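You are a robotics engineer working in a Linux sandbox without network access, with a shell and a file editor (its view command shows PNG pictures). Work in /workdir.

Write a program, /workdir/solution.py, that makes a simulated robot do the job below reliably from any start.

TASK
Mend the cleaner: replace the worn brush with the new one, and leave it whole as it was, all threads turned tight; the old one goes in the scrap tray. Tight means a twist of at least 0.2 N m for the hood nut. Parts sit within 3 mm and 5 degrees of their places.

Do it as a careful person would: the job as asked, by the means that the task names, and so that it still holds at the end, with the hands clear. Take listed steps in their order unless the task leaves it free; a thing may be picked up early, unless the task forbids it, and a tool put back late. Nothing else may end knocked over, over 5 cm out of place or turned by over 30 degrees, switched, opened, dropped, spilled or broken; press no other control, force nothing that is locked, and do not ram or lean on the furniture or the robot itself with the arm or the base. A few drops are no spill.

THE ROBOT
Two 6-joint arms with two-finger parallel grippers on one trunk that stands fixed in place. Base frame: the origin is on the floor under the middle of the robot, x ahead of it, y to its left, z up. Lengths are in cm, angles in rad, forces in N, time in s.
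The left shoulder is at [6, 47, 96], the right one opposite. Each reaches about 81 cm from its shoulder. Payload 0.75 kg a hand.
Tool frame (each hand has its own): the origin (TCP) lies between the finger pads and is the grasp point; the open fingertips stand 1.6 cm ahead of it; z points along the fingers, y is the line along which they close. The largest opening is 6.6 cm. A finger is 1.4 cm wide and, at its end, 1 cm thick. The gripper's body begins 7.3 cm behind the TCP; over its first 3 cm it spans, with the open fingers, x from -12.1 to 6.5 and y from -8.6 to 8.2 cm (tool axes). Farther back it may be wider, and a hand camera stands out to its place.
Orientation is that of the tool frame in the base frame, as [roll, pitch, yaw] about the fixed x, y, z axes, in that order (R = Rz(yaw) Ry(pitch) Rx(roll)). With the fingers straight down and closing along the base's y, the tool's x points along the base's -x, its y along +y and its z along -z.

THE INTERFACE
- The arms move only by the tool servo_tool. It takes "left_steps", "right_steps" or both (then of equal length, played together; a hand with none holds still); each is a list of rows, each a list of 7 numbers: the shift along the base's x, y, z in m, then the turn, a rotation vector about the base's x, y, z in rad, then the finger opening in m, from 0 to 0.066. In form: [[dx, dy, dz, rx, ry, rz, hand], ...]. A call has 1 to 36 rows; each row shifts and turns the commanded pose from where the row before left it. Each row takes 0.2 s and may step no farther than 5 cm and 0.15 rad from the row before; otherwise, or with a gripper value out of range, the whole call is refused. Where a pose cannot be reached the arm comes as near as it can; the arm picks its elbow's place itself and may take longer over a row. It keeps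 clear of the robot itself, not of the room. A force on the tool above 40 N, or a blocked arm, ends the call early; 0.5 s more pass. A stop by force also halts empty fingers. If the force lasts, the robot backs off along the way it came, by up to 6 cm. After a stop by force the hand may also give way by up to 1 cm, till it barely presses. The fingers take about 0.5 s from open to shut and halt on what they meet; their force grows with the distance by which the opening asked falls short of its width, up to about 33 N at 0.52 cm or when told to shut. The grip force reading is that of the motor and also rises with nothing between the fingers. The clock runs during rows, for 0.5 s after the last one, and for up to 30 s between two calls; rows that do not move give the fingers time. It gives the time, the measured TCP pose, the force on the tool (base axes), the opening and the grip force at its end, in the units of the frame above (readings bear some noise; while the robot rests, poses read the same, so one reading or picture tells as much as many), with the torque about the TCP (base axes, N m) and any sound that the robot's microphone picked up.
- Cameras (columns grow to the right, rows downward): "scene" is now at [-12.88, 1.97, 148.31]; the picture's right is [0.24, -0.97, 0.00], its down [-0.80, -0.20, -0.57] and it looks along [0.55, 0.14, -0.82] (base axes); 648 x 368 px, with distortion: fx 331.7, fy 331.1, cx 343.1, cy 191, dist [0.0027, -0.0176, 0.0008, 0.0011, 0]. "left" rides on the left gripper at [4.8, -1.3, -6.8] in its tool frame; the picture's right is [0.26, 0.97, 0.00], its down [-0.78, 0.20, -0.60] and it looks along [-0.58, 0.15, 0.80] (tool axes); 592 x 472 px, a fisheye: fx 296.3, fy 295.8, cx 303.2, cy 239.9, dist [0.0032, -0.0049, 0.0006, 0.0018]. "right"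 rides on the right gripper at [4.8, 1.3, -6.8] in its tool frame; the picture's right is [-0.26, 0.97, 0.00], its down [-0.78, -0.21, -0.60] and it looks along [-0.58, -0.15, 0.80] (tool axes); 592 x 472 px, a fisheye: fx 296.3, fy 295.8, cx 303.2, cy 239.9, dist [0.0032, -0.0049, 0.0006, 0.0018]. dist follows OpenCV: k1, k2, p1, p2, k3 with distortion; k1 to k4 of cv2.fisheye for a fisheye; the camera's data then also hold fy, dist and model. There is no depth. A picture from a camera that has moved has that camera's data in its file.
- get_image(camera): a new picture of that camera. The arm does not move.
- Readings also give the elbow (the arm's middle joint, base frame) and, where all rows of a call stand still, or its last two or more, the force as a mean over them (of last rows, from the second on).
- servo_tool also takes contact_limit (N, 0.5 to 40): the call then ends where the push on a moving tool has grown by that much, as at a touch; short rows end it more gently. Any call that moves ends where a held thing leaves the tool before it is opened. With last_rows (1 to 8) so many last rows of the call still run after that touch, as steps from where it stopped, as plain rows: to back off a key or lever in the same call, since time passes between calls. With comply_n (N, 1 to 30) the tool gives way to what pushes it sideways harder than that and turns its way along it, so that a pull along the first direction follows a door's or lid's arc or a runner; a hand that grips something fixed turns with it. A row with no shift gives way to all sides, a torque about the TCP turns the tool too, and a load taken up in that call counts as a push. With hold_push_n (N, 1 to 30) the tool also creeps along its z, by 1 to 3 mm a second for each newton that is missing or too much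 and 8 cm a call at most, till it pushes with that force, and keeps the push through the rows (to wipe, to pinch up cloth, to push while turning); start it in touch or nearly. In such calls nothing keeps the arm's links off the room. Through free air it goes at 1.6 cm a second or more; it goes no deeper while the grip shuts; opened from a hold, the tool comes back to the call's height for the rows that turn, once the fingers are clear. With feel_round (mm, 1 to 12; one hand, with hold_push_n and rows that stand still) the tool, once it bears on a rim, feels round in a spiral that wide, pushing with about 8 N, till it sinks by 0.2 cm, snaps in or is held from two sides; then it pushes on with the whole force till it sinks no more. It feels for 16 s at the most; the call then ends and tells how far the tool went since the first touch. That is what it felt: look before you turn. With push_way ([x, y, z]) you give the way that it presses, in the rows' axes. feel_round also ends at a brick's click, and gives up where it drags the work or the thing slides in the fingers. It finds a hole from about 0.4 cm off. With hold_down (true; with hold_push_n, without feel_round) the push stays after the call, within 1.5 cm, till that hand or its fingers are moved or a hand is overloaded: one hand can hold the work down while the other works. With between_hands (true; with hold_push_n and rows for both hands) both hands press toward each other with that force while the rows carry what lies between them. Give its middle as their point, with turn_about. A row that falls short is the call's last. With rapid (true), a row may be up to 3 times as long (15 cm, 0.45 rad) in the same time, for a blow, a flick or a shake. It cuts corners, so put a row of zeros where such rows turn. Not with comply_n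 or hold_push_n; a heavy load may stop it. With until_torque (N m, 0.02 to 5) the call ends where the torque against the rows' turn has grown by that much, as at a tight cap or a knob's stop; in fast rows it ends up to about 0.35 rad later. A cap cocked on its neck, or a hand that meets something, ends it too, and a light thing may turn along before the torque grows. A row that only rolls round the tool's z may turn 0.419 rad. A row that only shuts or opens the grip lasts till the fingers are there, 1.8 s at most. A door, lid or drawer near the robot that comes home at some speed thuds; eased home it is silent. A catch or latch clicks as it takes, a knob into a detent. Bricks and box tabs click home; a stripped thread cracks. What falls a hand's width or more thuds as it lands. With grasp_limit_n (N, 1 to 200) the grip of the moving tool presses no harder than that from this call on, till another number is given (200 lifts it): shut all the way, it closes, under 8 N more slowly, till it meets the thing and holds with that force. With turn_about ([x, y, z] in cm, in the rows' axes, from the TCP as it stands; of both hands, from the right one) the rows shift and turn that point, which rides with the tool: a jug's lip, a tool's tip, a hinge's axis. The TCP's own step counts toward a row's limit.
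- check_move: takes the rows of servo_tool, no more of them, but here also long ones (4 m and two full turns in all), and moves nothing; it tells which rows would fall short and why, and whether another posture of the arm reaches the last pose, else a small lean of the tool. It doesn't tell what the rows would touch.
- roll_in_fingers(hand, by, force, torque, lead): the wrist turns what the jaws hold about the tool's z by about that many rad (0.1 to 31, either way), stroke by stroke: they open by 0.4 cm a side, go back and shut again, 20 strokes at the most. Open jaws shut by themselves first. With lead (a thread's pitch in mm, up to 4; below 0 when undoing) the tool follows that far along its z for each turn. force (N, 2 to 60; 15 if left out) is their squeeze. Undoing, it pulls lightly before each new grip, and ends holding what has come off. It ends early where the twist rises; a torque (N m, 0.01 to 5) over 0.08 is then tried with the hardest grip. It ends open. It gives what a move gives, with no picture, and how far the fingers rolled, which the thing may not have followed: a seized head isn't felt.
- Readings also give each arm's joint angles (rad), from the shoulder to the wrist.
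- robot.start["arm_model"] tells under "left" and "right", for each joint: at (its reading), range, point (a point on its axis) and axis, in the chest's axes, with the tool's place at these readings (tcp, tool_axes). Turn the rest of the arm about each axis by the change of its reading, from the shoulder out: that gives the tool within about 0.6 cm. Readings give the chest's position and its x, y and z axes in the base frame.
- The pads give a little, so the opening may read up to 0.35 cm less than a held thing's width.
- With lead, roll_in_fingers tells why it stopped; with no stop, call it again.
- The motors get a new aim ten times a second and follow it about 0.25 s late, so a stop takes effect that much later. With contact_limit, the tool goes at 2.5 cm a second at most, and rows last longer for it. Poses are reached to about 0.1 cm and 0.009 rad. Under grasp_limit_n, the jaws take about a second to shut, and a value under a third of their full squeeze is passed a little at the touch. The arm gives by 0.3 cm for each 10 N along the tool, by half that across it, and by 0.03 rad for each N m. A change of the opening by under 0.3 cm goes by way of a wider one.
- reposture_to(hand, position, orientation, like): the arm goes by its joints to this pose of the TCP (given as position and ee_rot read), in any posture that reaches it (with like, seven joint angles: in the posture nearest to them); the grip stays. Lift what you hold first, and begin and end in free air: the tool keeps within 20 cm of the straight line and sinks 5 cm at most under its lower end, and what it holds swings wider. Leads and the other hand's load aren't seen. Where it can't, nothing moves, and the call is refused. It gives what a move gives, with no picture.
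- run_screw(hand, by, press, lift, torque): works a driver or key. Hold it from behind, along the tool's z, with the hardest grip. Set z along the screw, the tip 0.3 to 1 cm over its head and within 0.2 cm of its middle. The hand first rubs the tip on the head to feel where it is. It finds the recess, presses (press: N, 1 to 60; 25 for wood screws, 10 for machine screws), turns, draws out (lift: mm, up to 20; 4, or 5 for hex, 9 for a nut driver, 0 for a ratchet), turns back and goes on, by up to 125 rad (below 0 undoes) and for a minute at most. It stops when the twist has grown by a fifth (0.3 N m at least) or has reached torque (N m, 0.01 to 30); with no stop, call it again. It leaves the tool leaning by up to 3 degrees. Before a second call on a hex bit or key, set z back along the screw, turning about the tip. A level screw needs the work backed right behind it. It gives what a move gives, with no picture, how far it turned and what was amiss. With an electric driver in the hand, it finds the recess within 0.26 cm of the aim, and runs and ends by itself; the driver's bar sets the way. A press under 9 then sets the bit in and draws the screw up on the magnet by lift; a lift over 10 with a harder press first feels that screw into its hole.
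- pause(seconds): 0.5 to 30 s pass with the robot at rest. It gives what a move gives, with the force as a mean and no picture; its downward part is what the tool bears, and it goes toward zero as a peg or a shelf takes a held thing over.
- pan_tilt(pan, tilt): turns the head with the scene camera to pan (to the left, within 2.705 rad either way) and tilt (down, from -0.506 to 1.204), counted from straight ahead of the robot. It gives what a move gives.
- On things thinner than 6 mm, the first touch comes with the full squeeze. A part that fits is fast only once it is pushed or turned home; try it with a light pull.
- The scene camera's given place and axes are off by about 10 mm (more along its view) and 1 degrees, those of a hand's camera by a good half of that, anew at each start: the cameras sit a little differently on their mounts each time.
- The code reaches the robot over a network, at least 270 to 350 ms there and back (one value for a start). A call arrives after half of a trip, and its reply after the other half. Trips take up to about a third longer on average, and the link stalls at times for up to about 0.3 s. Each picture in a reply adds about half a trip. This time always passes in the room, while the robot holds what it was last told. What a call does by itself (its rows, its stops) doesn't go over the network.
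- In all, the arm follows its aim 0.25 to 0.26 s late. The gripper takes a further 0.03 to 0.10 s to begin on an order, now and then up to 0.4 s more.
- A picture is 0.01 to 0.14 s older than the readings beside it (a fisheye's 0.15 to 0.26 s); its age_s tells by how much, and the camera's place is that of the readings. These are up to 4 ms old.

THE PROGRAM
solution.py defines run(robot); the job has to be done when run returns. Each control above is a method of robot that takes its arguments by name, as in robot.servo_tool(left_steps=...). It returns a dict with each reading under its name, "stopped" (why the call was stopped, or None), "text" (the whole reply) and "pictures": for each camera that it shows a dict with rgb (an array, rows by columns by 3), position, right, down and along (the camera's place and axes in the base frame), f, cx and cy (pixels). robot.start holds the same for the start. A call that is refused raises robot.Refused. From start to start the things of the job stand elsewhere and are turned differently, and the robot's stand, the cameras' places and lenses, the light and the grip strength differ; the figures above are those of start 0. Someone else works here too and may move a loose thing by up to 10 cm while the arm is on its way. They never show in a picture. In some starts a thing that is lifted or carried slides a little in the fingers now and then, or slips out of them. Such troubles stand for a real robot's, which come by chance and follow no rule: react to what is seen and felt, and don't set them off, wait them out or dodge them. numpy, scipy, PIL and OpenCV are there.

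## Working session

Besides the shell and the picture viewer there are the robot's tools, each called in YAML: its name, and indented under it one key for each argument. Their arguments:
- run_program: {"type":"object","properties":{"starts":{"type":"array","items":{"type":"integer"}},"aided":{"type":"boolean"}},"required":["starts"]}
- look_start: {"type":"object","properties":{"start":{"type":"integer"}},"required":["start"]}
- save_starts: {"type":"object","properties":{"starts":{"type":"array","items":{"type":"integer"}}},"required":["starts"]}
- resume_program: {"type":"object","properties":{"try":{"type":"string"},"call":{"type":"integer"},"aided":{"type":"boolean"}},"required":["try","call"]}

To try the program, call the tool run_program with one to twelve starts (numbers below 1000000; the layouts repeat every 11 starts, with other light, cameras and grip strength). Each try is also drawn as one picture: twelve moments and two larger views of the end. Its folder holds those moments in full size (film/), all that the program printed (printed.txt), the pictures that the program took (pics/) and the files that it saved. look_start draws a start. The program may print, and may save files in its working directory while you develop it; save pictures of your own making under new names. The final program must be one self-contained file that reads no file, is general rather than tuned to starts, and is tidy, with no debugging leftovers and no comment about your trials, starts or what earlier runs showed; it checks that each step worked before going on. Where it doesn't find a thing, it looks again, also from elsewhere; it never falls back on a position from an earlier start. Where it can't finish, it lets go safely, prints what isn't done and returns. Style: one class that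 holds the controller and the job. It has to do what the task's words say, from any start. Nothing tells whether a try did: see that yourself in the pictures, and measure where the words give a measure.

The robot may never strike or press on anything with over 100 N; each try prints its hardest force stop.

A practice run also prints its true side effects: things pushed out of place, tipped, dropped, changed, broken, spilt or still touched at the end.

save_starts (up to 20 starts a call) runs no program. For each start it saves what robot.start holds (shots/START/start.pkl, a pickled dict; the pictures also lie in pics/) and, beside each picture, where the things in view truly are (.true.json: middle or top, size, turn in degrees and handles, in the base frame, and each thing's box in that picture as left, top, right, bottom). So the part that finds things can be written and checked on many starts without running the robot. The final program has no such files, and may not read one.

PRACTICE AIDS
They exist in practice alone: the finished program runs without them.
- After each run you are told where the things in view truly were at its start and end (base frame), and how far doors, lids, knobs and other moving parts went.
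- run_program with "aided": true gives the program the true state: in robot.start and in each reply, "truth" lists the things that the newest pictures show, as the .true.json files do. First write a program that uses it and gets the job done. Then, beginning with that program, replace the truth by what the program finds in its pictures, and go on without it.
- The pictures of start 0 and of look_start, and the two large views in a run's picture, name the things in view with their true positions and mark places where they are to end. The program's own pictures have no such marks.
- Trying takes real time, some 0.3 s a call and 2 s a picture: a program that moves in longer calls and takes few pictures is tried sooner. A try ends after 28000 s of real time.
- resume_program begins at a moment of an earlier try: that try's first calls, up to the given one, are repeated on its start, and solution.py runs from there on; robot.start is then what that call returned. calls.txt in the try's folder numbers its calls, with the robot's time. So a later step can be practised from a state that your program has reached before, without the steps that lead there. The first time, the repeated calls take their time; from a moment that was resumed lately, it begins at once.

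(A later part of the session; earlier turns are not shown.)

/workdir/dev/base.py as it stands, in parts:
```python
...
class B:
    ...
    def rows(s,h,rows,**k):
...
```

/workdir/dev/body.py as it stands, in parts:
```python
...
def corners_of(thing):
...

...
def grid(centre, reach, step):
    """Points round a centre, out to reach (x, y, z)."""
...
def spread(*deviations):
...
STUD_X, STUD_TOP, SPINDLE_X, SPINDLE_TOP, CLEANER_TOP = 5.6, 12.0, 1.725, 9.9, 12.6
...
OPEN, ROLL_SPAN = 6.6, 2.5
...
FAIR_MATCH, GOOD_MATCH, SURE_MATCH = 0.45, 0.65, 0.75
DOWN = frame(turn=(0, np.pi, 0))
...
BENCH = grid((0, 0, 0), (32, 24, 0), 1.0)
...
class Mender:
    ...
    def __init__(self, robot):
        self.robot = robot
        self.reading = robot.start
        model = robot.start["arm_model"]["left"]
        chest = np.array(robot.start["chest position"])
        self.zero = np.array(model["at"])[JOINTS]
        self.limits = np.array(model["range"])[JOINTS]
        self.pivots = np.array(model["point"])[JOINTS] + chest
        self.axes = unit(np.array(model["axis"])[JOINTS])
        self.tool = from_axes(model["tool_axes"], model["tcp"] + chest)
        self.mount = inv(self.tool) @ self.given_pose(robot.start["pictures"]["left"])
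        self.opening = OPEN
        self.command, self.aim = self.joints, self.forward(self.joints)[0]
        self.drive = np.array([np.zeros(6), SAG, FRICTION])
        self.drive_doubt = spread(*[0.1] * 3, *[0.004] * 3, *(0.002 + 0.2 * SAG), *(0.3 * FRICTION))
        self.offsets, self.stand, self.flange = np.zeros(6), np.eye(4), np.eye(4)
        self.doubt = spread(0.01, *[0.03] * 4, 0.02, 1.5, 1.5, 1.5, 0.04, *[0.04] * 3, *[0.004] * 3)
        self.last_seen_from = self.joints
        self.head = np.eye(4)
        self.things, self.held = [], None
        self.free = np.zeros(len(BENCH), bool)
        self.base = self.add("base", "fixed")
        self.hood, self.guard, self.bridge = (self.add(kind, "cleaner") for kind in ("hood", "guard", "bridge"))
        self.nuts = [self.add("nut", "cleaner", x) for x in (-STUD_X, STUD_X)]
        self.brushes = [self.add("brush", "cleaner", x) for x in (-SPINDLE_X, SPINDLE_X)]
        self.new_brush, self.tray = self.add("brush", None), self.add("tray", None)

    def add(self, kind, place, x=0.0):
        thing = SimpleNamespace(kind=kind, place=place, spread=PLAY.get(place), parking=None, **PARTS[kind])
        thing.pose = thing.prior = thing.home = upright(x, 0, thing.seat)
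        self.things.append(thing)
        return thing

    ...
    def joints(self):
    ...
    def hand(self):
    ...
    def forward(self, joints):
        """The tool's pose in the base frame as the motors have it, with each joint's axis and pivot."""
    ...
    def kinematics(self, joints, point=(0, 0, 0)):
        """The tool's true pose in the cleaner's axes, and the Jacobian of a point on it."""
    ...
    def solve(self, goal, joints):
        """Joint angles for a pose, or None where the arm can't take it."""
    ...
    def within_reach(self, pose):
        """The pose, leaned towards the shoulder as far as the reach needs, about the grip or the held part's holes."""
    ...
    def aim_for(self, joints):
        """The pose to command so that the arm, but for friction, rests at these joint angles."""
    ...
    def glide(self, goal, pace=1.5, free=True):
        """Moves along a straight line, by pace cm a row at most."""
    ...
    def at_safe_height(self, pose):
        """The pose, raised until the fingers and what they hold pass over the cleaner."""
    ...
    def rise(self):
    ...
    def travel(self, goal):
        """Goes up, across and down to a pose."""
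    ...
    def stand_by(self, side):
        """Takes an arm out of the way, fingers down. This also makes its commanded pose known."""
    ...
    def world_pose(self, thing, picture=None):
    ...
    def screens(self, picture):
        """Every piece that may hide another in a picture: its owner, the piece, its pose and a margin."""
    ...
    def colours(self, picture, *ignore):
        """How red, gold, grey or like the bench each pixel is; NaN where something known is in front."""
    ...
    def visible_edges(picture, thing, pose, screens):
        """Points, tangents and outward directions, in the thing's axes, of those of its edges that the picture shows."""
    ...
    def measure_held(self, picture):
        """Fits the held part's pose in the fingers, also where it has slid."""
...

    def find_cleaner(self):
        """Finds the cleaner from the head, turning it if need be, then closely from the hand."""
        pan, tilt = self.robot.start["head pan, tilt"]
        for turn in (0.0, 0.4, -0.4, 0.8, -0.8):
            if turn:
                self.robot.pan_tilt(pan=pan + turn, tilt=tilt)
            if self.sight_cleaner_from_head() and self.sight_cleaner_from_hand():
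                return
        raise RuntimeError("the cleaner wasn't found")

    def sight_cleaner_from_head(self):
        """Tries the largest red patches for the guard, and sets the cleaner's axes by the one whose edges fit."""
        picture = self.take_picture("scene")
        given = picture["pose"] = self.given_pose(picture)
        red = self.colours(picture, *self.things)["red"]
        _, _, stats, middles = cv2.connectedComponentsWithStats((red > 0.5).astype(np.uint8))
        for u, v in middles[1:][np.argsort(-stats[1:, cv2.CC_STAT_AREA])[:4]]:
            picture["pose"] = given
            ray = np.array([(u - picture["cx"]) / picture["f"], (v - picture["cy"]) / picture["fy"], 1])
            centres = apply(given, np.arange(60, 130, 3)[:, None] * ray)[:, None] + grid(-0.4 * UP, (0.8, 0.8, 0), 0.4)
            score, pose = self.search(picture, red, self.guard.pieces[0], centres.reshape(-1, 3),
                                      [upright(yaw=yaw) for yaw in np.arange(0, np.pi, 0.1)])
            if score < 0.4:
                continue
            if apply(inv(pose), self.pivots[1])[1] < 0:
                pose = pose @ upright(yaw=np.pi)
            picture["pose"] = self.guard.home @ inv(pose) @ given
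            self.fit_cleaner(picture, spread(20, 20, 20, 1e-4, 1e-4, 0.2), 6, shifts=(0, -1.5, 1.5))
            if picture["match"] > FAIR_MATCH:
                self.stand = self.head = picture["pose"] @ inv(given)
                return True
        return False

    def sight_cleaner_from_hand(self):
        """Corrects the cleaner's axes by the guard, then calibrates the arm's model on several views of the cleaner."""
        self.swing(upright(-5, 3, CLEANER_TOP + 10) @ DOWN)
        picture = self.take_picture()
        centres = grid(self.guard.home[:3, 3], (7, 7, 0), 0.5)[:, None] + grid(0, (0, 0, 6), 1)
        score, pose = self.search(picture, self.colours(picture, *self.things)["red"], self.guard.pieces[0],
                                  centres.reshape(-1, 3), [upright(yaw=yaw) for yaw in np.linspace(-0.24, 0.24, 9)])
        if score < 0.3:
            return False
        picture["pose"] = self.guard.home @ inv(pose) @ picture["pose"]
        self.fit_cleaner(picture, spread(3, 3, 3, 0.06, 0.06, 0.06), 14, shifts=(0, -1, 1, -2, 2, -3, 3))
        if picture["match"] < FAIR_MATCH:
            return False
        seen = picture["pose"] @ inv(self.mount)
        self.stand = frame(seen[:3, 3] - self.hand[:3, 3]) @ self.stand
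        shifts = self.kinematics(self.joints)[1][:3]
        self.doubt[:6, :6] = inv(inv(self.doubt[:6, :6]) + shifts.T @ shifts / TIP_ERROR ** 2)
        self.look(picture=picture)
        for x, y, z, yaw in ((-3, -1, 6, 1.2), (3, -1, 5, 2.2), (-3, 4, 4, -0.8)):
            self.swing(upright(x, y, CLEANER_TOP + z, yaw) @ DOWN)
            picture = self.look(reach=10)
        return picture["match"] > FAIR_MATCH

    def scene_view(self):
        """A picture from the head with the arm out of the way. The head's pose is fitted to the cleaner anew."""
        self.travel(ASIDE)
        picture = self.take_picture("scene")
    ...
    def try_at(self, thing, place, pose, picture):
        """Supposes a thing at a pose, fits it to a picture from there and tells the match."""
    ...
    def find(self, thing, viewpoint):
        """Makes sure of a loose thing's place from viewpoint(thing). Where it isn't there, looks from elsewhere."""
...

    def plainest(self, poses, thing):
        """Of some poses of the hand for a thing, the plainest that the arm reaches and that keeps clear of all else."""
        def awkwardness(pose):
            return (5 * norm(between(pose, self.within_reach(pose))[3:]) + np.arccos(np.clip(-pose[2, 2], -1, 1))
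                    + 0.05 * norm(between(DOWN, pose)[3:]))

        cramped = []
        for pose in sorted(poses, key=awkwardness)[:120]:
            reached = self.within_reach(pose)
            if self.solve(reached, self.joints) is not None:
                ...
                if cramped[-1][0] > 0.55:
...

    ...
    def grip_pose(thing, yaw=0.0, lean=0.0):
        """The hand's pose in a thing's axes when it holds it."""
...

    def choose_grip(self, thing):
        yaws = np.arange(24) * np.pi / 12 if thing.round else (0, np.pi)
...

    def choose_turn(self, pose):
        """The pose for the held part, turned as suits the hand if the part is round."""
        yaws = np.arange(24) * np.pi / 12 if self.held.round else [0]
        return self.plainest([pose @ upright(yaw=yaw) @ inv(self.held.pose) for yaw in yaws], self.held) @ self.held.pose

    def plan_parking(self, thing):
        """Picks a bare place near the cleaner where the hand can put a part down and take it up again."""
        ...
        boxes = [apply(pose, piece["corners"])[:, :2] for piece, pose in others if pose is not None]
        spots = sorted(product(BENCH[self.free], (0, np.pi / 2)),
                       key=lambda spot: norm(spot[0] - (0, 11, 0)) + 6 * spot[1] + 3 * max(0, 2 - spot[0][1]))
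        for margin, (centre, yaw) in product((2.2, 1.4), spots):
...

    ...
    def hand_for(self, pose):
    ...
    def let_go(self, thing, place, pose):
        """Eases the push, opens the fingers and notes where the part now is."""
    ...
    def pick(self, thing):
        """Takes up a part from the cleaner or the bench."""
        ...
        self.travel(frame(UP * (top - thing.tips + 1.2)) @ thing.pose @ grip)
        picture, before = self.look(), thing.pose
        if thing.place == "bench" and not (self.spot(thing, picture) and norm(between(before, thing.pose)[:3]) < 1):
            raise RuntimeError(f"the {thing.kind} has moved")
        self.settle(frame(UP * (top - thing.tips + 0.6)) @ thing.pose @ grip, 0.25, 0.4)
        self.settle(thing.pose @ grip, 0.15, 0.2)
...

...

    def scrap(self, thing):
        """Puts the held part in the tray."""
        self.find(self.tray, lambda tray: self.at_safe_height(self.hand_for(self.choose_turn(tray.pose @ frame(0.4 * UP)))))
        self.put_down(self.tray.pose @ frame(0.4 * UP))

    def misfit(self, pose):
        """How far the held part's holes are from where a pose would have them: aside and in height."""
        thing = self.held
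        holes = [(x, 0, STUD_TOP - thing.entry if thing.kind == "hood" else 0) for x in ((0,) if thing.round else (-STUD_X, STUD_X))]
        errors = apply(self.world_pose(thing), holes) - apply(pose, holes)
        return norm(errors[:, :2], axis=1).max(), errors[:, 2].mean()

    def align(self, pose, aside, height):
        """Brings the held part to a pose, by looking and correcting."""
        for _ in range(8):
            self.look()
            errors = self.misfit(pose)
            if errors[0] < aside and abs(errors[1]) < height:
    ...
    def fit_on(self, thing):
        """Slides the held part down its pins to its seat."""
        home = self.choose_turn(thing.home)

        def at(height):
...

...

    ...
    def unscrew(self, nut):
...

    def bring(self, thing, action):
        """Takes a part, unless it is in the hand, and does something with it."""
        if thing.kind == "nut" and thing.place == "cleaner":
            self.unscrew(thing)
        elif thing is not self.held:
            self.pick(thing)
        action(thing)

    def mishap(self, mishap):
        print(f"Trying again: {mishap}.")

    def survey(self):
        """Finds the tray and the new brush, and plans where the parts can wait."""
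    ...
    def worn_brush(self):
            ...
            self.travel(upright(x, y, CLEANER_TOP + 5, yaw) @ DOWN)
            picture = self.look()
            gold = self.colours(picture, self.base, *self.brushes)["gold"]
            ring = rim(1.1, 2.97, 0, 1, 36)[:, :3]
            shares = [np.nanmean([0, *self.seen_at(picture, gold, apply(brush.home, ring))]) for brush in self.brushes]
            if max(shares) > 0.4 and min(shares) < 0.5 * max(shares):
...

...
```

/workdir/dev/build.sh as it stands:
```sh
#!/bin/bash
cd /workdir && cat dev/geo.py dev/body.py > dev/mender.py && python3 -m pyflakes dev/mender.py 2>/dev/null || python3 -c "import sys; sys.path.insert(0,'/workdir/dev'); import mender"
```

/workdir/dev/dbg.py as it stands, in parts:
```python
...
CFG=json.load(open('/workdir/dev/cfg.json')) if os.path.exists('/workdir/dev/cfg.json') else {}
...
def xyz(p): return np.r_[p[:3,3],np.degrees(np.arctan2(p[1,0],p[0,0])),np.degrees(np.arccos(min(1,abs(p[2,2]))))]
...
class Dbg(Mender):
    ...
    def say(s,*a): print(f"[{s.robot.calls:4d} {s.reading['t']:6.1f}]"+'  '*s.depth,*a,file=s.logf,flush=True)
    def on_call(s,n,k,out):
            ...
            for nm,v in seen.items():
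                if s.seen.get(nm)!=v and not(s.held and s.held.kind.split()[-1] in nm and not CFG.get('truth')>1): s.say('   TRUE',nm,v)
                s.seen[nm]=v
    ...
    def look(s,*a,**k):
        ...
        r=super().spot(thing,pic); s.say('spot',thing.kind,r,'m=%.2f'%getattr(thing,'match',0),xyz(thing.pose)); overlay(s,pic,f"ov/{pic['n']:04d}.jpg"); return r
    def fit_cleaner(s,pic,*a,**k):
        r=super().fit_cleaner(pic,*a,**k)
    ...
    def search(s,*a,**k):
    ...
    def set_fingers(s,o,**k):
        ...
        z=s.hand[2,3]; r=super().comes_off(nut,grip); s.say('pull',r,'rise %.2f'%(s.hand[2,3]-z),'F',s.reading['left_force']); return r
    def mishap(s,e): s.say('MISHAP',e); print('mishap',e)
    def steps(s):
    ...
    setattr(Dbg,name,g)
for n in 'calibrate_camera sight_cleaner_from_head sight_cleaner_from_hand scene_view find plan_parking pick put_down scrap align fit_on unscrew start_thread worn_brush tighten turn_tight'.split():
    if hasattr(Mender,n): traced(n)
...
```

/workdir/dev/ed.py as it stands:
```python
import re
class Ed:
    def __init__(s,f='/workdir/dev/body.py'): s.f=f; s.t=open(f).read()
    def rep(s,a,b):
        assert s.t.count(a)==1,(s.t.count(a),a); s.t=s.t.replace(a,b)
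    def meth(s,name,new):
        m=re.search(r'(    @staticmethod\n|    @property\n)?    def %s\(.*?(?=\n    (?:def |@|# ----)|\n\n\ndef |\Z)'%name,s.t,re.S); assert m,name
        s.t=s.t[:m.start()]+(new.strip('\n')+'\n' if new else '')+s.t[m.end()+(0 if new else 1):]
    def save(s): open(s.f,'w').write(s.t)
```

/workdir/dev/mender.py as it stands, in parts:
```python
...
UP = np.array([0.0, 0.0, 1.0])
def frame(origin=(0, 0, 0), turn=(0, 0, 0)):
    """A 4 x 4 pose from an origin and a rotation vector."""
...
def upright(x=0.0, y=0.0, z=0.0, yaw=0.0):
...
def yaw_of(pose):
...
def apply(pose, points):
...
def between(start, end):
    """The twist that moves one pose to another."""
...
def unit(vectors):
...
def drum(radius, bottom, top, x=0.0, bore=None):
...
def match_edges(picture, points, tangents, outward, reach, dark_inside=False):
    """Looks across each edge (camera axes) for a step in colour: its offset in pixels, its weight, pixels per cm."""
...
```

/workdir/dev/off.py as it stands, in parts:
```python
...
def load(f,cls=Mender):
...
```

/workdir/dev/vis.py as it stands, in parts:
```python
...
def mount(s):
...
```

View /tmp/a.png

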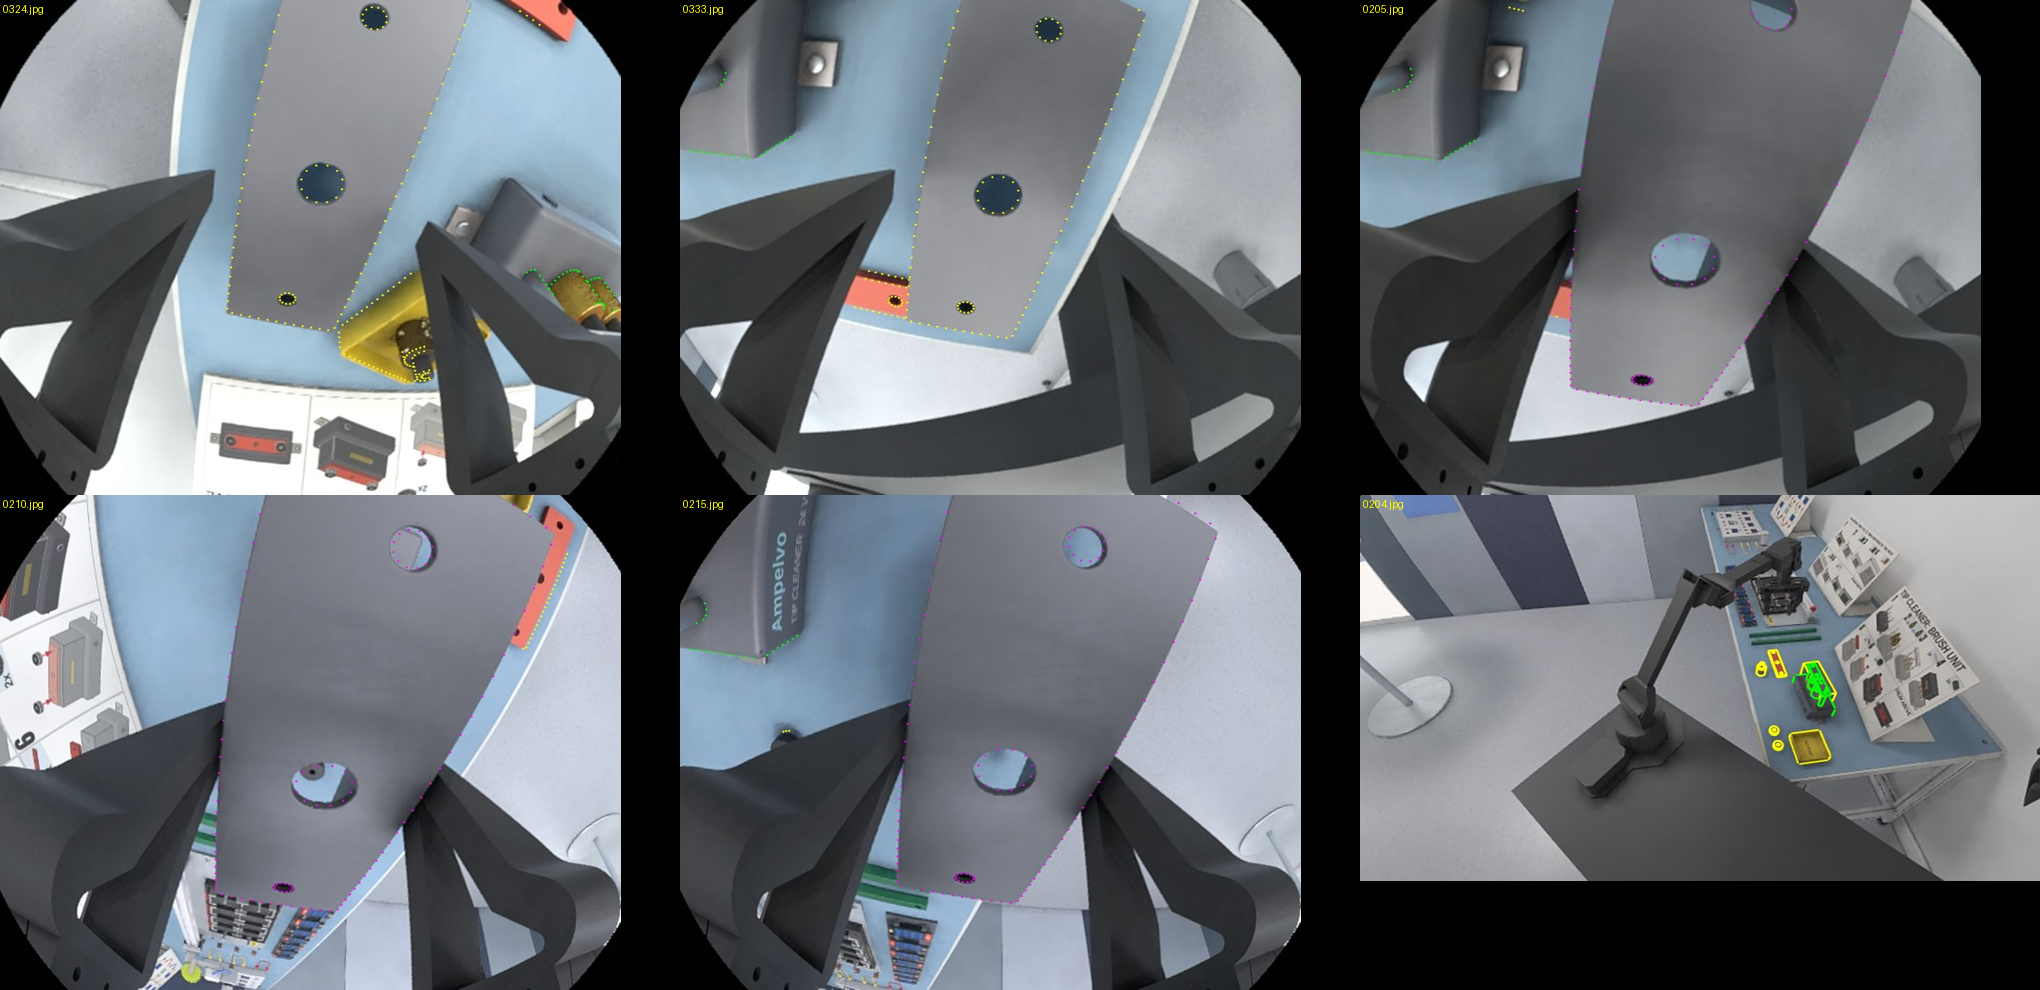

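```bash
cd /workdir/dev; cat > dims.py <<'EOF'
import sys,re,os,collections; os.environ['OMP_NUM_THREADS']='1'
from off import *
kinds=sys.argv[1].split(',')
res=collections.defaultdict(list); ms=collections.defaultdict(list)
for run in sorted(glob.glob('/workdir/runs/025_start10*')):
    cnt=collections.Counter()
    for l in open(run+'/log.txt'):
        g=re.match(r'\[ *(\d+) .*look m=.*held m',l)
        if not g: continue
        m,pic=load(f'{run}/ov/{int(g[1]):04d}.pkl'); t=m.held
        if t.kind not in kinds: continue
        cnt[t.kind]+=1
        if cnt[t.kind]%3!=1: continue
        m.measure_held(pic); ms[t.kind].append(t.match)
        P=m.world_pose(t,pic); pts,tan,out=m.visible_edges(pic,t,P,m.screens(pic)); V=inv(pic['pose'])@P
        off,w,sc=match_edges(pic,apply(V,pts),tan@V[:3,:3].T,out@V[:3,:3].T,4)
        for p,tn,o,f,ww,s in zip(pts,tan,out,off,w,sc):
            if ww<.25: continue
            if t.round: key=(round(norm(p[:2]),2),'side' if abs(tn[2])>.9 else round(p[2],1)); rad=unit(p*[1,1,0])
            else:
                hole=[x for x in(-5.6,-1.725,0,1.725,5.6) if np.hypot(p[0]-x,p[1])<.9]
                if hole: key=('hole',abs(hole[0])); rad=unit((p-[hole[0],0,0])*[1,1,0])
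                elif abs(tn[0])>.9: key=('long',round(p[2],1)); rad=np.array([0,np.sign(p[1]),0])
                elif abs(tn[1])>.9: key=('end',round(p[2],1)); rad=np.array([np.sign(p[0]),0,0])
                else: continue
            c=o@rad
            if abs(c)>.5: res[t.kind,key].append(f/s/c)
for k in sorted(res,key=str): print(k,len(res[k]),np.quantile(res[k],[.25,.5,.75]).round(3).tolist())
for k in ms: print(k,np.quantile(ms[k],[0,.25,.5,.75]))
EOF
time python3 dims.py "hood,guard,bridge,nut,brush,worn brush"
```

```text
('bridge', ('end', np.float64(0.8))) 144 [0.002, 0.01, 0.024]
('bridge', ('hole', 0)) 406 [0.016, 0.022, 0.028]
('bridge', ('hole', 1.725)) 814 [-0.01, 0.001, 0.008]
('bridge', ('hole', 5.6)) 712 [-0.022, -0.006, 0.007]
('bridge', ('long', np.float64(0.0))) 146 [-0.016, -0.002, 0.003]
('bridge', ('long', np.float64(0.8))) 1394 [-0.005, -0.002, 0.002]
('brush', (np.float64(0.4), np.float64(4.6))) 275 [-0.043, -0.019, -0.005]
('brush', (np.float64(0.75), 'side')) 15 [0.043, 0.048, 0.054]
('brush', (np.float64(0.75), np.float64(3.0))) 84 [-0.001, 0.015, 0.023]
('brush', (np.float64(0.75), np.float64(4.6))) 217 [-0.007, 0.005, 0.025]
('brush', (np.float64(1.5), 'side')) 272 [-0.028, -0.001, 0.054]
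('brush', (np.float64(1.5), np.float64(0.0))) 239 [-0.013, -0.001, 0.016]
('brush', (np.float64(1.5), np.float64(3.0))) 325 [-0.016, 0.001, 0.015]
('guard', ('end', np.float64(0.8))) 252 [-0.002, 0.01, 0.023]
('guard', ('hole', 0)) 336 [-0.002, 0.004, 0.015]
('guard', ('hole', 5.6)) 613 [0.0, 0.015, 0.032]
('guard', ('long', np.float64(0.0))) 53 [-0.011, -0.005, 0.001]
('guard', ('long', np.float64(0.8))) 1239 [-0.011, -0.004, 0.001]
('hood', ('end', np.float64(6.1))) 71 [-0.004, 0.007, 0.02]
('hood', ('hole', 0)) 360 [-0.021, 0.015, 0.067]
('hood', ('hole', 5.6)) 574 [-0.006, 0.018, 0.04]
('hood', ('long', np.float64(6.1))) 1657 [-0.015, -0.004, 0.004]
('nut', (np.float64(0.36), np.float64(1.4))) 696 [-0.007, 0.003, 0.011]
('nut', (np.float64(1.26), 'side')) 68 [-0.031, 0.013, 0.047]
('nut', (np.float64(1.26), np.float64(0.4))) 522 [-0.007, 0.004, 0.023]
('nut', (np.float64(1.26), np.float64(1.4))) 1217 [-0.017, -0.005, 0.01]
('worn brush', (np.float64(0.4), np.float64(4.6))) 104 [-0.056, -0.031, -0.007]
('worn brush', (np.float64(0.75), 'side')) 14 [-0.001, 0.021, 0.032]
('worn brush', (np.float64(0.75), np.float64(3.0))) 23 [-0.015, 0.001, 0.011]
('worn brush', (np.float64(0.75), np.float64(4.6))) 79 [-0.014, -0.001, 0.01]
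('worn brush', (np.float64(1.36), 'side')) 100 [-0.014, 0.008, 0.062]
('worn brush', (np.float64(1.36), np.float64(0.0))) 98 [-0.013, 0.0, 0.017]
('worn brush', (np.float64(1.36), np.float64(3.0))) 105 [-0.015, 0.01, 0.033]
nut [0.67 0.81 0.85 0.9 ]
guard [0.76 0.82 0.87 0.9 ]
hood [0.56 0.64 0.66 0.72]
bridge [0.83 0.92 0.94 0.96]
worn brush [0.63 0.67 0.7  0.73]
brush [0.66 0.7  0.75 0.78]
real	0m31.845s
user	0m25.138s
sys	0m1.684s
```

```bash
cd /workdir/dev; python3 - <<'EOF'
import sys; sys.path.insert(0,'/workdir/dev')
from ed import Ed
e=Ed()
e.rep('holes=[(-STUD_X, 0.35), (STUD_X, 0.35), (0, 0.7)]','holes=[(-STUD_X, 0.375), (STUD_X, 0.375), (0, 0.75)]')
e.rep('+ [(0, 0.56)])','+ [(0, 0.58)])')
e.rep('holes=[(-STUD_X, 0.34), (STUD_X, 0.34), (0, 0.5)]','holes=[(-STUD_X, 0.35), (STUD_X, 0.35), (0, 0.5)]')
e.rep('drum(1.5, 0, 2.97), drum(0.75, 2.97, 4.6, bore=0.4)','drum(1.5, 0, 2.97), drum(0.76, 2.97, 4.6, bore=0.38)')
e.rep('drum(1.355, 0, 2.97), drum(0.75, 2.97, 4.6, bore=0.4)','drum(1.355, 0, 2.97), drum(0.76, 2.97, 4.6, bore=0.38)')
e.meth('fit_cleaner','''
    def fit_cleaner(self, picture, camera_spread, first_reach, prior=None, shifts=((0, 0, 0),)):
        """Fits the camera to the cleaner and the parts on it, from the best of some shifted starts."""
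        marks = [thing for thing in self.things if thing.place in ("fixed", "cleaner")]
        start, fits = picture["pose"], []
        for shift in shifts:
            picture["pose"] = frame(shift) @ start
            for thing in marks:
                thing.pose = thing.prior
            after, match = self.fit(picture, camera_spread, marks, first_reach, prior)
            fits.append((match, after, picture["pose"], [thing.pose for thing in marks]))
            if match > CLOSE_MATCH:
                break
        picture["match"], after, picture["pose"], poses = max(fits, key=lambda fit: fit[0])
        for thing, pose in zip(marks, poses):
            thing.pose = pose
        return after
''')
e.rep('FAIR_MATCH, GOOD_MATCH, SURE_MATCH = 0.45, 0.65, 0.75','FAIR_MATCH, GOOD_MATCH, SURE_MATCH, CLOSE_MATCH = 0.45, 0.65, 0.75, 0.85')
e.rep('shifts=(0, -1.5, 1.5))','shifts=np.outer((0, -1.5, 1.5), (1, 0, 0)))')
e.rep('''        self.fit_cleaner(picture, spread(3, 3, 3, 0.06, 0.06, 0.06), 14, shifts=(0, -1, 1, -2, 2, -3, 3))
        if picture["match"] < FAIR_MATCH:
''','''        ray = unit(self.guard.home[:3, 3] - picture["pose"][:3, 3])
        shifts = [depth * ray + (x, 0, 0) for x, depth in product((0, -1, 1, -2, 2), (1, 2.5, -0.5, 4, -2))]
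        self.fit_cleaner(picture, spread(3, 3, 3, 0.06, 0.06, 0.06), 14, shifts=shifts)
        if picture["match"] < GOOD_MATCH:
''')
e.save()
EOF
./build.sh; cat > t_first.py <<'EOF'
import sys,re,os,time; os.environ['OMP_NUM_THREADS']='1'
from off import *
class M(Mender):
    def swing(s,g):
        if s.done: raise StopIteration
        s.done=1
    def take_picture(s,c='left'): return s.pic
    def fit(s,*a,**k):
        r=super().fit(*a,**k); s.ms.append(round(float(r[1]),2)); return r
for run in sorted(glob.glob('/workdir/runs/02[45]_*')):
    m,pic=load(run+'/ov/0013.pkl',M); m.pic=pic; m.done=0; m.ms=[]; t=time.time()
    try: r=m.sight_cleaner_from_hand()
    except StopIteration: r=None
    print(run[-12:],r,m.ms,xyz(m.hand),'%.1fs'%(time.time()-t))
EOF
python3 t_first.py; python3 dims.py hood
```

```text
s/024_start0 None [0.78, 0.48, 0.74, 0.6, 0.47, 0.9, 0.89] [ -5.27   1.14  22.57 179.67   0.56] 3.4s
s/024_start2 None [0.21, 0.23, 0.17, 0.14, 0.23, 0.14, 0.2, 0.17, 0.21, 0.16, 0.34, 0.25, 0.27, 0.49, 0.22, 0.12, 0.19, 0.13, 0.18, 0.1, 0.96, 0.96] [  -3.86    3.27   22.89 -179.69    1.48] 8.2s
s/024_start7 None [0.2, 0.22, 0.25, 0.27, 0.22, 0.19, 0.22, 0.19, 0.27, 0.12, 0.25, 0.25, 0.22, 0.47, 0.25, 0.12, 0.19, 0.12, 0.26, 0.13, 0.63, 0.92, 0.92] [  -4.95    2.07   23.49 -179.06    2.44] 8.0s
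s/024_start8 None [0.2, 0.18, 0.17, 0.21, 0.18, 0.08, 0.19, 0.12, 0.15, 0.12, 0.27, 0.34, 0.23, 0.45, 0.21, 0.13, 0.14, 0.11, 0.16, 0.12, 0.85, 0.85, 0.39, 0.49, 0.38, 0.85] [  -5.21    3.3    24.2  -178.23    1.48] 9.7s
025_start100 None [0.6, 0.51, 0.67, 0.51, 0.52, 0.72, 0.86, 0.84] [ -4.5    4.35  22.71 179.1    2.15] 3.8s
025_start101 None [0.71, 0.59, 0.69, 0.59, 0.48, 0.73, 0.9, 0.9] [  -4.9     4.05   23.34 -179.94    1.3 ] 3.1s
025_start102 None [0.46, 0.42, 0.71, 0.39, 0.46, 0.89, 0.87] [  -4.5     2.51   21.69 -178.72    4.17] 3.5s
025_start103 None [0.75, 0.48, 0.62, 0.56, 0.53, 0.52, 0.89, 0.89] [  -5.07    2.74   24.25 -179.29    3.34] 2.6s
025_start104 None [0.65, 0.61, 0.57, 0.56, 0.48, 0.58, 0.89, 0.88] [ -4.59   3.62  21.93 179.05   2.79] 2.8s
025_start105 None [0.21, 0.15, 0.18, 0.18, 0.16, 0.11, 0.14, 0.14, 0.2, 0.14, 0.27, 0.21, 0.2, 0.48, 0.24, 0.13, 0.09, 0.12, 0.15, 0.1, 0.85, 0.85] [ -3.32   3.12  21.98 179.34   4.44] 8.2s
025_start106 None [0.15, 0.17, 0.18, 0.16, 0.11, 0.16, 0.13, 0.16, 0.18, 0.12, 0.25, 0.36, 0.2, 0.42, 0.2, 0.16, 0.16, 0.13, 0.2, 0.1, 0.55, 0.84, 0.35, 0.39, 0.32, 0.84] [  -5.17    3.13   22.92 -178.41    1.25] 10.8s
025_start107 None [0.21, 0.24, 0.16, 0.28, 0.14, 0.14, 0.17, 0.07, 0.23, 0.14, 0.25, 0.26, 0.22, 0.36, 0.19, 0.15, 0.15, 0.16, 0.17, 0.12, 0.74, 0.3, 0.35, 0.32, 0.26, 0.94] [  -4.23    4.51   24.26 -179.25    1.77] 10.6s
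025_start108 None [0.19, 0.14, 0.16, 0.23, 0.18, 0.11, 0.18, 0.17, 0.21, 0.15, 0.27, 0.33, 0.22, 0.42, 0.2, 0.11, 0.12, 0.1, 0.19, 0.09, 0.85, 0.85] [ -3.86   2.11  23.13 178.66   2.1 ] 8.7s
025_start109 None [0.69, 0.53, 0.6, 0.38, 0.54, 0.69, 0.74, 0.54, 0.3, 0.42, 0.52, 0.37, 0.54, 0.46, 0.6, 0.29, 0.2, 0.23, 0.31, 0.31, 0.37, 0.31, 0.34, 0.32, 0.46, 0.95] [ -3.78   2.67  22.11 176.29   3.36] 10.5s
025_start110 None [0.16, 0.15, 0.19, 0.19, 0.17, 0.1, 0.13, 0.12, 0.14, 0.12, 0.23, 0.36, 0.22, 0.47, 0.22, 0.09, 0.1, 0.09, 0.19, 0.09, 0.94, 0.94] [ -4.01   0.99  22.92 178.64   0.74] 7.8s
025_start111 None [0.69, 0.6, 0.59, 0.58, 0.43, 0.8, 0.86, 0.86] [ -3.71   1.77  22.45 179.27   1.4 ] 3.4s
('hood', ('end', np.float64(6.1))) 75 [-0.009, 0.008, 0.019]
('hood', ('hole', 0)) 394 [0.003, 0.042, 0.068]
('hood', ('hole', 5.6)) 597 [-0.015, 0.002, 0.015]
('hood', ('long', np.float64(6.1))) 1676 [-0.013, -0.004, 0.003]
hood [0.61 0.66 0.7  0.76]
```

```bash
cd /workdir/dev; python3 - <<'EOF'
import sys; sys.path.insert(0,'/workdir/dev')
from ed import Ed
e=Ed()
e.rep('(STUD_X, 0.375), (0, 0.75)]','(STUD_X, 0.375), (0, 0.8)]')
e.rep('''        shifts = [depth * ray + (x, 0, 0) for x, depth in product((0, -1, 1, -2, 2), (1, 2.5, -0.5, 4, -2))]
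''','''        shifts = [depth * ray + (x, 0, 0) for depth, x in product((1.5, 0, 3, -1.5), sorted(np.linspace(-3, 3, 11), key=abs))]
''')
e.save()
EOF
./build.sh; python3 t_first.py | sed 's/None \[.*\(.\{24\}\)\] \[/\1 [/'; python3 dims.py hood
```

```text
s/024_start0 None [0.6, 0.48, 0.89, 0.89] [ -5.27   1.14  22.57 179.67   0.56] 1.9s
s/024_start2 2, 0.14, 0.3, 0.96, 0.96 [  -3.86    3.27   22.89 -179.69    1.48] 2.7s
s/024_start7 , 0.25, 0.15, 0.92, 0.92 [  -4.95    2.08   23.49 -179.06    2.45] 3.9s
s/024_start8 , 0.11, 0.12, 0.84, 0.85 [  -5.21    3.3    24.2  -178.23    1.48] 15.6s
025_start100 None [0.53, 0.54, 0.86, 0.84] [ -4.5    4.35  22.71 179.1    2.15] 1.9s
025_start101 None [0.65, 0.55, 0.9, 0.9] [  -4.9     4.05   23.34 -179.94    1.3 ] 1.6s
025_start102 None [0.5, 0.37, 0.88, 0.87] [  -4.5     2.51   21.69 -178.72    4.17] 2.0s
025_start103 None [0.76, 0.45, 0.89, 0.89] [  -5.07    2.74   24.25 -179.29    3.34] 2.4s
025_start104 None [0.67, 0.47, 0.88, 0.88] [ -4.6    3.62  21.93 179.05   2.79] 2.4s
025_start105 4, 0.13, 0.1, 0.72, 0.85 [ -3.32   3.12  21.98 179.34   4.44] 16.2s
025_start106 5, 0.29, 0.1, 0.86, 0.84 [  -5.17    3.13   22.92 -178.41    1.25] 7.0s
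025_start107 , 0.36, 0.13, 0.94, 0.94 [  -4.23    4.51   24.27 -179.25    1.76] 6.7s
025_start108 , 0.14, 0.22, 0.85, 0.85 [ -3.86   2.11  23.13 178.66   2.1 ] 2.6s
025_start109 None [0.64, 0.37, 0.94, 0.94] [ -3.79   2.7   22.12 176.2    3.39] 1.9s
025_start110 8, 0.1, 0.37, 0.94, 0.94 [ -4.01   0.99  22.92 178.65   0.74] 2.9s
025_start111 3, 0.58, 0.5, 0.85, 0.86 [ -3.71   1.77  22.45 179.26   1.4 ] 8.7s
('hood', ('end', np.float64(6.1))) 75 [-0.005, 0.012, 0.021]
('hood', ('hole', 0)) 396 [-0.0, 0.009, 0.021]
('hood', ('hole', 5.6)) 598 [-0.011, 0.002, 0.014]
('hood', ('long', np.float64(6.1))) 1675 [-0.012, -0.004, 0.002]
hood [0.77 0.86 0.88 0.91]
```

```bash
cd /workdir/dev; python3 - <<'EOF'
import sys; sys.path.insert(0,'/workdir/dev')
from ed import Ed
e=Ed()
# model reset
e.rep('''        self.offsets, self.stand, self.flange = np.zeros(6), np.eye(4), np.eye(4)
        self.doubt = spread(0.01, *[0.03] * 4, 0.02, 1.5, 1.5, 1.5, 0.04, *[0.04] * 3, *[0.004] * 3)
        self.last_seen_from = self.joints
        self.head = np.eye(4)
''','''        self.reset_model(np.eye(4))
''')
e.rep('''    def add(self, kind, place, x=0.0):''','''    def reset_model(self, stand):
        """Starts the arm's model afresh from a rough pose of the robot in the cleaner's axes."""
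        self.stand = self.head = stand
        self.offsets, self.flange, self.last_seen_from = np.zeros(6), np.eye(4), self.joints
        self.doubt = spread(0.01, *[0.03] * 4, 0.02, 1.5, 1.5, 1.5, 0.04, *[0.04] * 3, *[0.004] * 3)

    def add(self, kind, place, x=0.0):''')
e.rep('''                self.stand = self.head = picture["pose"] @ inv(given)
''','''                self.reset_model(picture["pose"] @ inv(given))
''')
e.meth('find_cleaner','''
    def find_cleaner(self):
        """Finds the cleaner from the head, then closely from the hand. Failing that, tries from other places."""
        pan, tilt = self.robot.start["head pan, tilt"]
        for turn in (0.0, 0.15, -0.15, 0.5, -0.5, 0.9, -0.9):
            if turn:
                self.stand_by("left")
                self.robot.pan_tilt(pan=pan + turn, tilt=tilt)
            if self.sight_cleaner_from_head() and self.sight_cleaner_from_hand(np.clip(4 * turn, -1, 1)):
                return
        raise RuntimeError("the cleaner wasn't found")
''')
e.rep('def sight_cleaner_from_hand(self):','def sight_cleaner_from_hand(self, turn):')
e.rep('self.swing(upright(-5, 3, CLEANER_TOP + 10) @ DOWN)','self.swing(upright(-5, 3, CLEANER_TOP + 10, turn) @ DOWN)')
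e.rep('''        self.look(picture=picture)
        for x, y, z, yaw in ((-3, -1, 6, 1.2), (3, -1, 5, 2.2), (-3, 4, 4, -0.8)):
            self.swing(upright(x, y, CLEANER_TOP + z, yaw) @ DOWN)
            picture = self.look(reach=10)
        return picture["match"] > FAIR_MATCH
''','''        self.look(picture=picture)
        for x, y, z, yaw in ((-3, -1, 6, 1.2), (3, -1, 5, 2.2), (-3, 4, 4, -0.8)):
            self.swing(upright(x, y, CLEANER_TOP + z, yaw) @ DOWN)
            picture = self.look(reach=10)
            if picture["match"] < GOOD_MATCH:
                self.glide(frame(UP * 5) @ self.hand)
                return False
        return True
''')
e.meth('spot','''
    def guesses(self, thing, picture):
        """Poses that a loose thing may have by a picture: the known one, one near it, one anywhere on the bench."""
        place, known = thing.place, thing.pose
        areas = [(grid((0, 0, 0), (32, 24, 0), 0.4), np.pi / 2)]
        if place == "bench":
            yield known
            areas.insert(0, (grid(known[:3, 3] * [1, 1, 0], (1.5, 1.5, 0), 0.25), 0.2))
        image = self.colours(picture, thing)[thing.colour]
        for centres, turn in areas:
            centres = centres[np.any(np.abs(centres[:, :2]) > corners_of(self.base).max(0)[:2] + [-1.5, 0.8], 1)]
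            yaws = yaw_of(known) + (np.zeros(1) if thing.round else np.linspace(-turn, turn, 1 + int(turn * 20)))
            score, pose = self.search(picture, image, thing.pieces[0], centres, [upright(yaw=yaw) for yaw in yaws])
            if score > 0.45:
                yield pose

    def spot(self, thing, picture):
        """Seeks a loose thing in a picture. Tells whether it is seen."""
        place, known, fits = thing.place, thing.pose, []
        for pose in self.guesses(thing, picture):
            fits.append((self.try_at(thing, "bench", pose, picture), thing.pose))
            if thing.match > SURE_MATCH:
                break
        thing.match, pose = max(fits, key=lambda fit: fit[0], default=(0, None))
        self.note(thing, *(("bench", pose) if thing.match > FAIR_MATCH else (place, known)))
        return thing.match > FAIR_MATCH

    def retrace(self, thing):
        """Looks whether a part that has left the fingers has fallen back on its pins."""
        self.travel(self.at_safe_height(thing.home @ self.grip_pose(thing)))
        if self.try_at(thing, "cleaner", thing.home, self.look()) > GOOD_MATCH:
            self.note(thing, "cleaner", thing.home)
        else:
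            self.note(thing, None, thing.home)
''')
e.meth('plainest','''
    def can_take(self, pose):
        """Whether the arm reaches a pose and the safe one above it, with some of the wrist's roll to spare."""
        postures = (self.solve(self.within_reach(goal), self.joints) for goal in (pose, self.at_safe_height(pose)))
        return all(joints is not None and abs(joints[5]) < ROLL_SPAN + 0.2 for joints in postures)

    def plainest(self, poses, thing):
        """Of some poses of the hand for a thing, the plainest that the arm reaches and that keeps clear of all else."""
        def awkwardness(pose):
            return (5 * norm(between(pose, self.within_reach(pose))[3:]) + np.arccos(np.clip(-pose[2, 2], -1, 1))
                    + 0.05 * norm(between(DOWN, pose)[3:]))

        cramped = []
        for pose in sorted(poses, key=awkwardness)[:120]:
            if self.can_take(pose):
                cramped.append((self.room(self.within_reach(pose), thing.width + 1.6, thing), pose))
                if cramped[-1][0] > 0.55:
                    return pose
        room, pose = max(cramped, key=lambda option: option[0], default=(-1, None))
        if room < 0.1:
            raise RuntimeError(f"the hand has no room at the {thing.kind}")
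        return pose
''')
e.meth('choose_grip','''
    @staticmethod
    def turns(thing):
        """The turns about its z that leave a thing's shape as it is."""
        return np.arange(24) * np.pi / 12 if thing.round else (0, np.pi)

    def choose_grip(self, thing):
        grips = [self.grip_pose(thing, yaw, lean) for yaw, lean in product(self.turns(thing), np.arange(-0.8, 0.81, 0.1))]
        return inv(thing.pose) @ self.plainest([thing.pose @ grip for grip in grips], thing)
''')
e.meth('choose_turn','''
    def choose_turn(self, pose):
        """The pose for the held part, turned as suits the hand."""
        hands = [self.hand_for(pose @ upright(yaw=yaw)) for yaw in self.turns(self.held)]
        return self.plainest(hands, self.held) @ self.held.pose
''')
e.rep('home = self.choose_turn(thing.home)\n','home = self.choose_turn(thing.home) if thing.round else thing.home\n')
e.rep('''        spots = sorted(product(BENCH[self.free], (0, np.pi / 2)),
                       key=lambda spot: norm(spot[0] - (0, 11, 0)) + 6 * spot[1] + 3 * max(0, 2 - spot[0][1]))''','''        spots = sorted(product(BENCH[self.free], (0, -np.pi / 2)),
                       key=lambda spot: norm(spot[0] - (0, 11, 0)) - 6 * spot[1] + 3 * max(0, 2 - spot[0][1]))''')
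e.meth('scrap','''
    def scrap(self, thing):
        """Puts the held part in the tray."""
        def inside():
            return self.tray.pose @ frame(0.4 * UP)

        self.find(self.tray, lambda _: self.at_safe_height(self.hand_for(self.choose_turn(inside()))))
        self.put_down(inside(), self.tray)
        self.check_scrapped(thing)

    def check_scrapped(self, thing):
        picture = self.look()
        for loose in (self.tray, thing):
            self.spot(loose, picture)
        if np.abs(apply(inv(self.tray.pose) @ thing.pose, corners_of(thing).mean(0))[:2]).max() > 3.5:
            raise RuntimeError(f"the {thing.kind} isn't in the tray")
''')
e.meth('put_down','''
    def confirm(self, thing, picture):
        """Makes sure that a loose thing is still where it was last seen."""
        before = thing.pose
        if not self.spot(thing, picture) or norm(between(before, thing.pose)[:3]) > 1:
            raise RuntimeError(f"the {thing.kind} has moved")

    def put_down(self, pose, support=None):
        """Stands the held part on the bench or on a support."""
        pose = self.choose_turn(pose)
        self.travel(frame(UP * 3.5) @ self.hand_for(pose))
        picture = self.look()
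        if support:
            self.confirm(support, picture)
        self.glide(frame(UP * -0.4) @ self.hand_for(pose), pace=0.6, free=False)
        rest = self.world_pose(self.held)
        self.let_go(self.held, "bench", upright(*rest[:2, 3], pose[2, 3], yaw_of(rest)))
        self.rise()
''')
e.rep('''        picture, before = self.look(), thing.pose
        if thing.place == "bench" and not (self.spot(thing, picture) and norm(between(before, thing.pose)[:3]) < 1):
            raise RuntimeError(f"the {thing.kind} has moved")
''','''        picture = self.look()
        if thing.place == "bench":
            self.confirm(thing, picture)
''')
e.meth('bring','''
    def bring(self, thing, action):
        """Takes a part, unless it is in the hand, and does something with it."""
        if thing.place is None:
            self.set_fingers(OPEN)
            self.retrace(thing)
        if thing.kind == "nut" and thing.place == "cleaner":
            self.unscrew(thing)
        elif thing is not self.held:
            self.pick(thing)
        action(thing)
''')
e.save()
e=Ed('/workdir/dev/dbg.py')
e.rep("    def mishap(s,e)","""    drop_at=None; carried=0
    def note(s,thing,place,pose):
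        if place=='hand' and s.held is None and CFG.get('drop'):
            if not hasattr(s,'rng'): s.rng=np.random.default_rng(int(abs(s.robot.start['left_position'][0]*1e4+s.mount[0,3]*1e6))+CFG.get('seed',0))
            p=CFG['drop'].get(thing.kind,CFG['drop'].get('all',0))
            s.drop_at=s.rng.uniform(*CFG.get('span',(1,40))) if s.rng.random()<p and getattr(thing,'dropped_in',None)!=s.step else None; s.carried=0
        super().note(thing,place,pose)
    def send(s,commands,**k):
        if s.held and s.drop_at is not None:
            p=s.forward(s.command)[0][:3,3]
            for i,c in enumerate(commands):
                q=s.forward(c)[0][:3,3]; s.carried+=norm(q-p)*(i>0); p=q
                if s.carried>s.drop_at and 0<i<len(commands)-3:
                    s.drop_at=None; rows=[]; s.held.dropped_in=s.step
                    for j,s.command in enumerate(commands[max(0,0):i+3]):
                        aim=s.aim_for(s.command); st,s.aim=between(s.aim,aim),aim
                        rows.append([*(st[:3]/100).tolist(),*st[3:].tolist(),min(6.6,s.held.width+.5)/100 if j>=i else 0.])
                    for f in range(0,len(rows),36): s.reading=s.robot.servo_tool(left_steps=rows[f:f+36])
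                    s.say('DROP',s.held.kind,'after %.1f'%s.carried,'at',xyz(s.kinematics(commands[i])[0]@s.held.pose)); s.set_fingers(0); return False
        return super().send(commands,**k)
    def mishap(s,e)""")
e.rep("for n in 'calibrate_camera","for n in 'retrace calibrate_camera")
e.rep("if s.seen.get(nm)!=v and not","if s.seen.get(nm)!=v and 'solar' not in nm and not")
e.rep("    def fit_cleaner(s,pic","""    def try_at(s,thing,place,pose,pic):
        r=super().try_at(thing,place,pose,pic)
        if place!='bench' or r<.75: s.say('try',thing.kind,place,'m=%.2f'%r,xyz(thing.pose))
        return r
    def fit_cleaner(s,pic""")
e.save()
EOF
./build.sh; echo '{"truth":1,"drop":{"all":0.5},"span":[1,32],"until":13}' > cfg.json; sed -n 14,22p dbg.py; grep -o "truth.\{0,600\}" ../runs/025_start110/calls.txt | head -2; ls ../shots | head; cat ../shots/0/pics/*scene.true.json | head -40
```

```text
            if s.on: s.on(n,k,out)
            return out
        return g
def xyz(p): return np.r_[p[:3,3],np.degrees(np.arctan2(p[1,0],p[0,0])),np.degrees(np.arccos(min(1,abs(p[2,2]))))]
def overlay(m,pic,name):
    im=cv2.resize((255*(pic['rgb'][...,::-1]/255.)**0.8).astype(np.uint8),None,fx=1.5,fy=1.5,interpolation=cv2.INTER_CUBIC)
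    sc=m.screens(pic)
    for t in m.things:
        if not t.place: continue
0
1
10
2
3
4
5
6
7
8
{"time_s": 0.0, "things": [{"name": "new brush", "centre": [52.4, 38.8, 76.3], "size": [3.0, 3.0, 4.6], "yaw": 24.0, "tilt": 0, "foot_top_z": [74.0, 78.6], "box": [278, 124, 290, 140]}, {"name": "brush hood", "centre": [52.0, 18.7, 81.3], "size": [14.6, 5.2, 6.1], "yaw": -135.0, "tilt": 0, "foot_top_z": [78.3, 84.4], "box": [326, 104, 371, 158]}, {"name": "splash guard", "centre": [52.0, 18.7, 84.8], "size": [13.4, 3.2, 0.8], "yaw": -135.0, "tilt": 0, "foot_top_z": [84.4, 85.2], "box": [331, 107, 366, 140]}, {"name": "hood nut", "centre": [55.9, 22.7, 85.9], "size": [2.5, 2.5, 1.4], "yaw": -135.0, "tilt": 0, "foot_top_z": [85.2, 86.6], "box": [332, 102, 342, 110]}, {"name": "hood nut", "centre": [48.0, 14.8, 85.9], "size": [2.5, 2.5, 1.4], "yaw": -135.0, "tilt": 0, "foot_top_z": [85.2, 86.6], "box": [354, 125, 364, 135]}, {"name": "scrap", "top": [34.3, 11.0, 74.4], "size": [8.4, 8.4], "yaw": -135.0}, {"name": "scrap tray", "centre": [34.3, 11.0, 75.2], "size": [9.0, 9.0, 2.5], "yaw": -135.0, "tilt": 0, "foot_top_z": [74.0, 76.5], "box": [339, 179, 384, 220]}, {"name": "leaflet", "centre": [69.9, 2.6, 87.3], "size": [42.0, 19.3, 26.5], "yaw": -142.0, "tilt": 0, "foot_top_z": [74.0, 100.5], "box": [356, -3, 497, 172]}]}
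```

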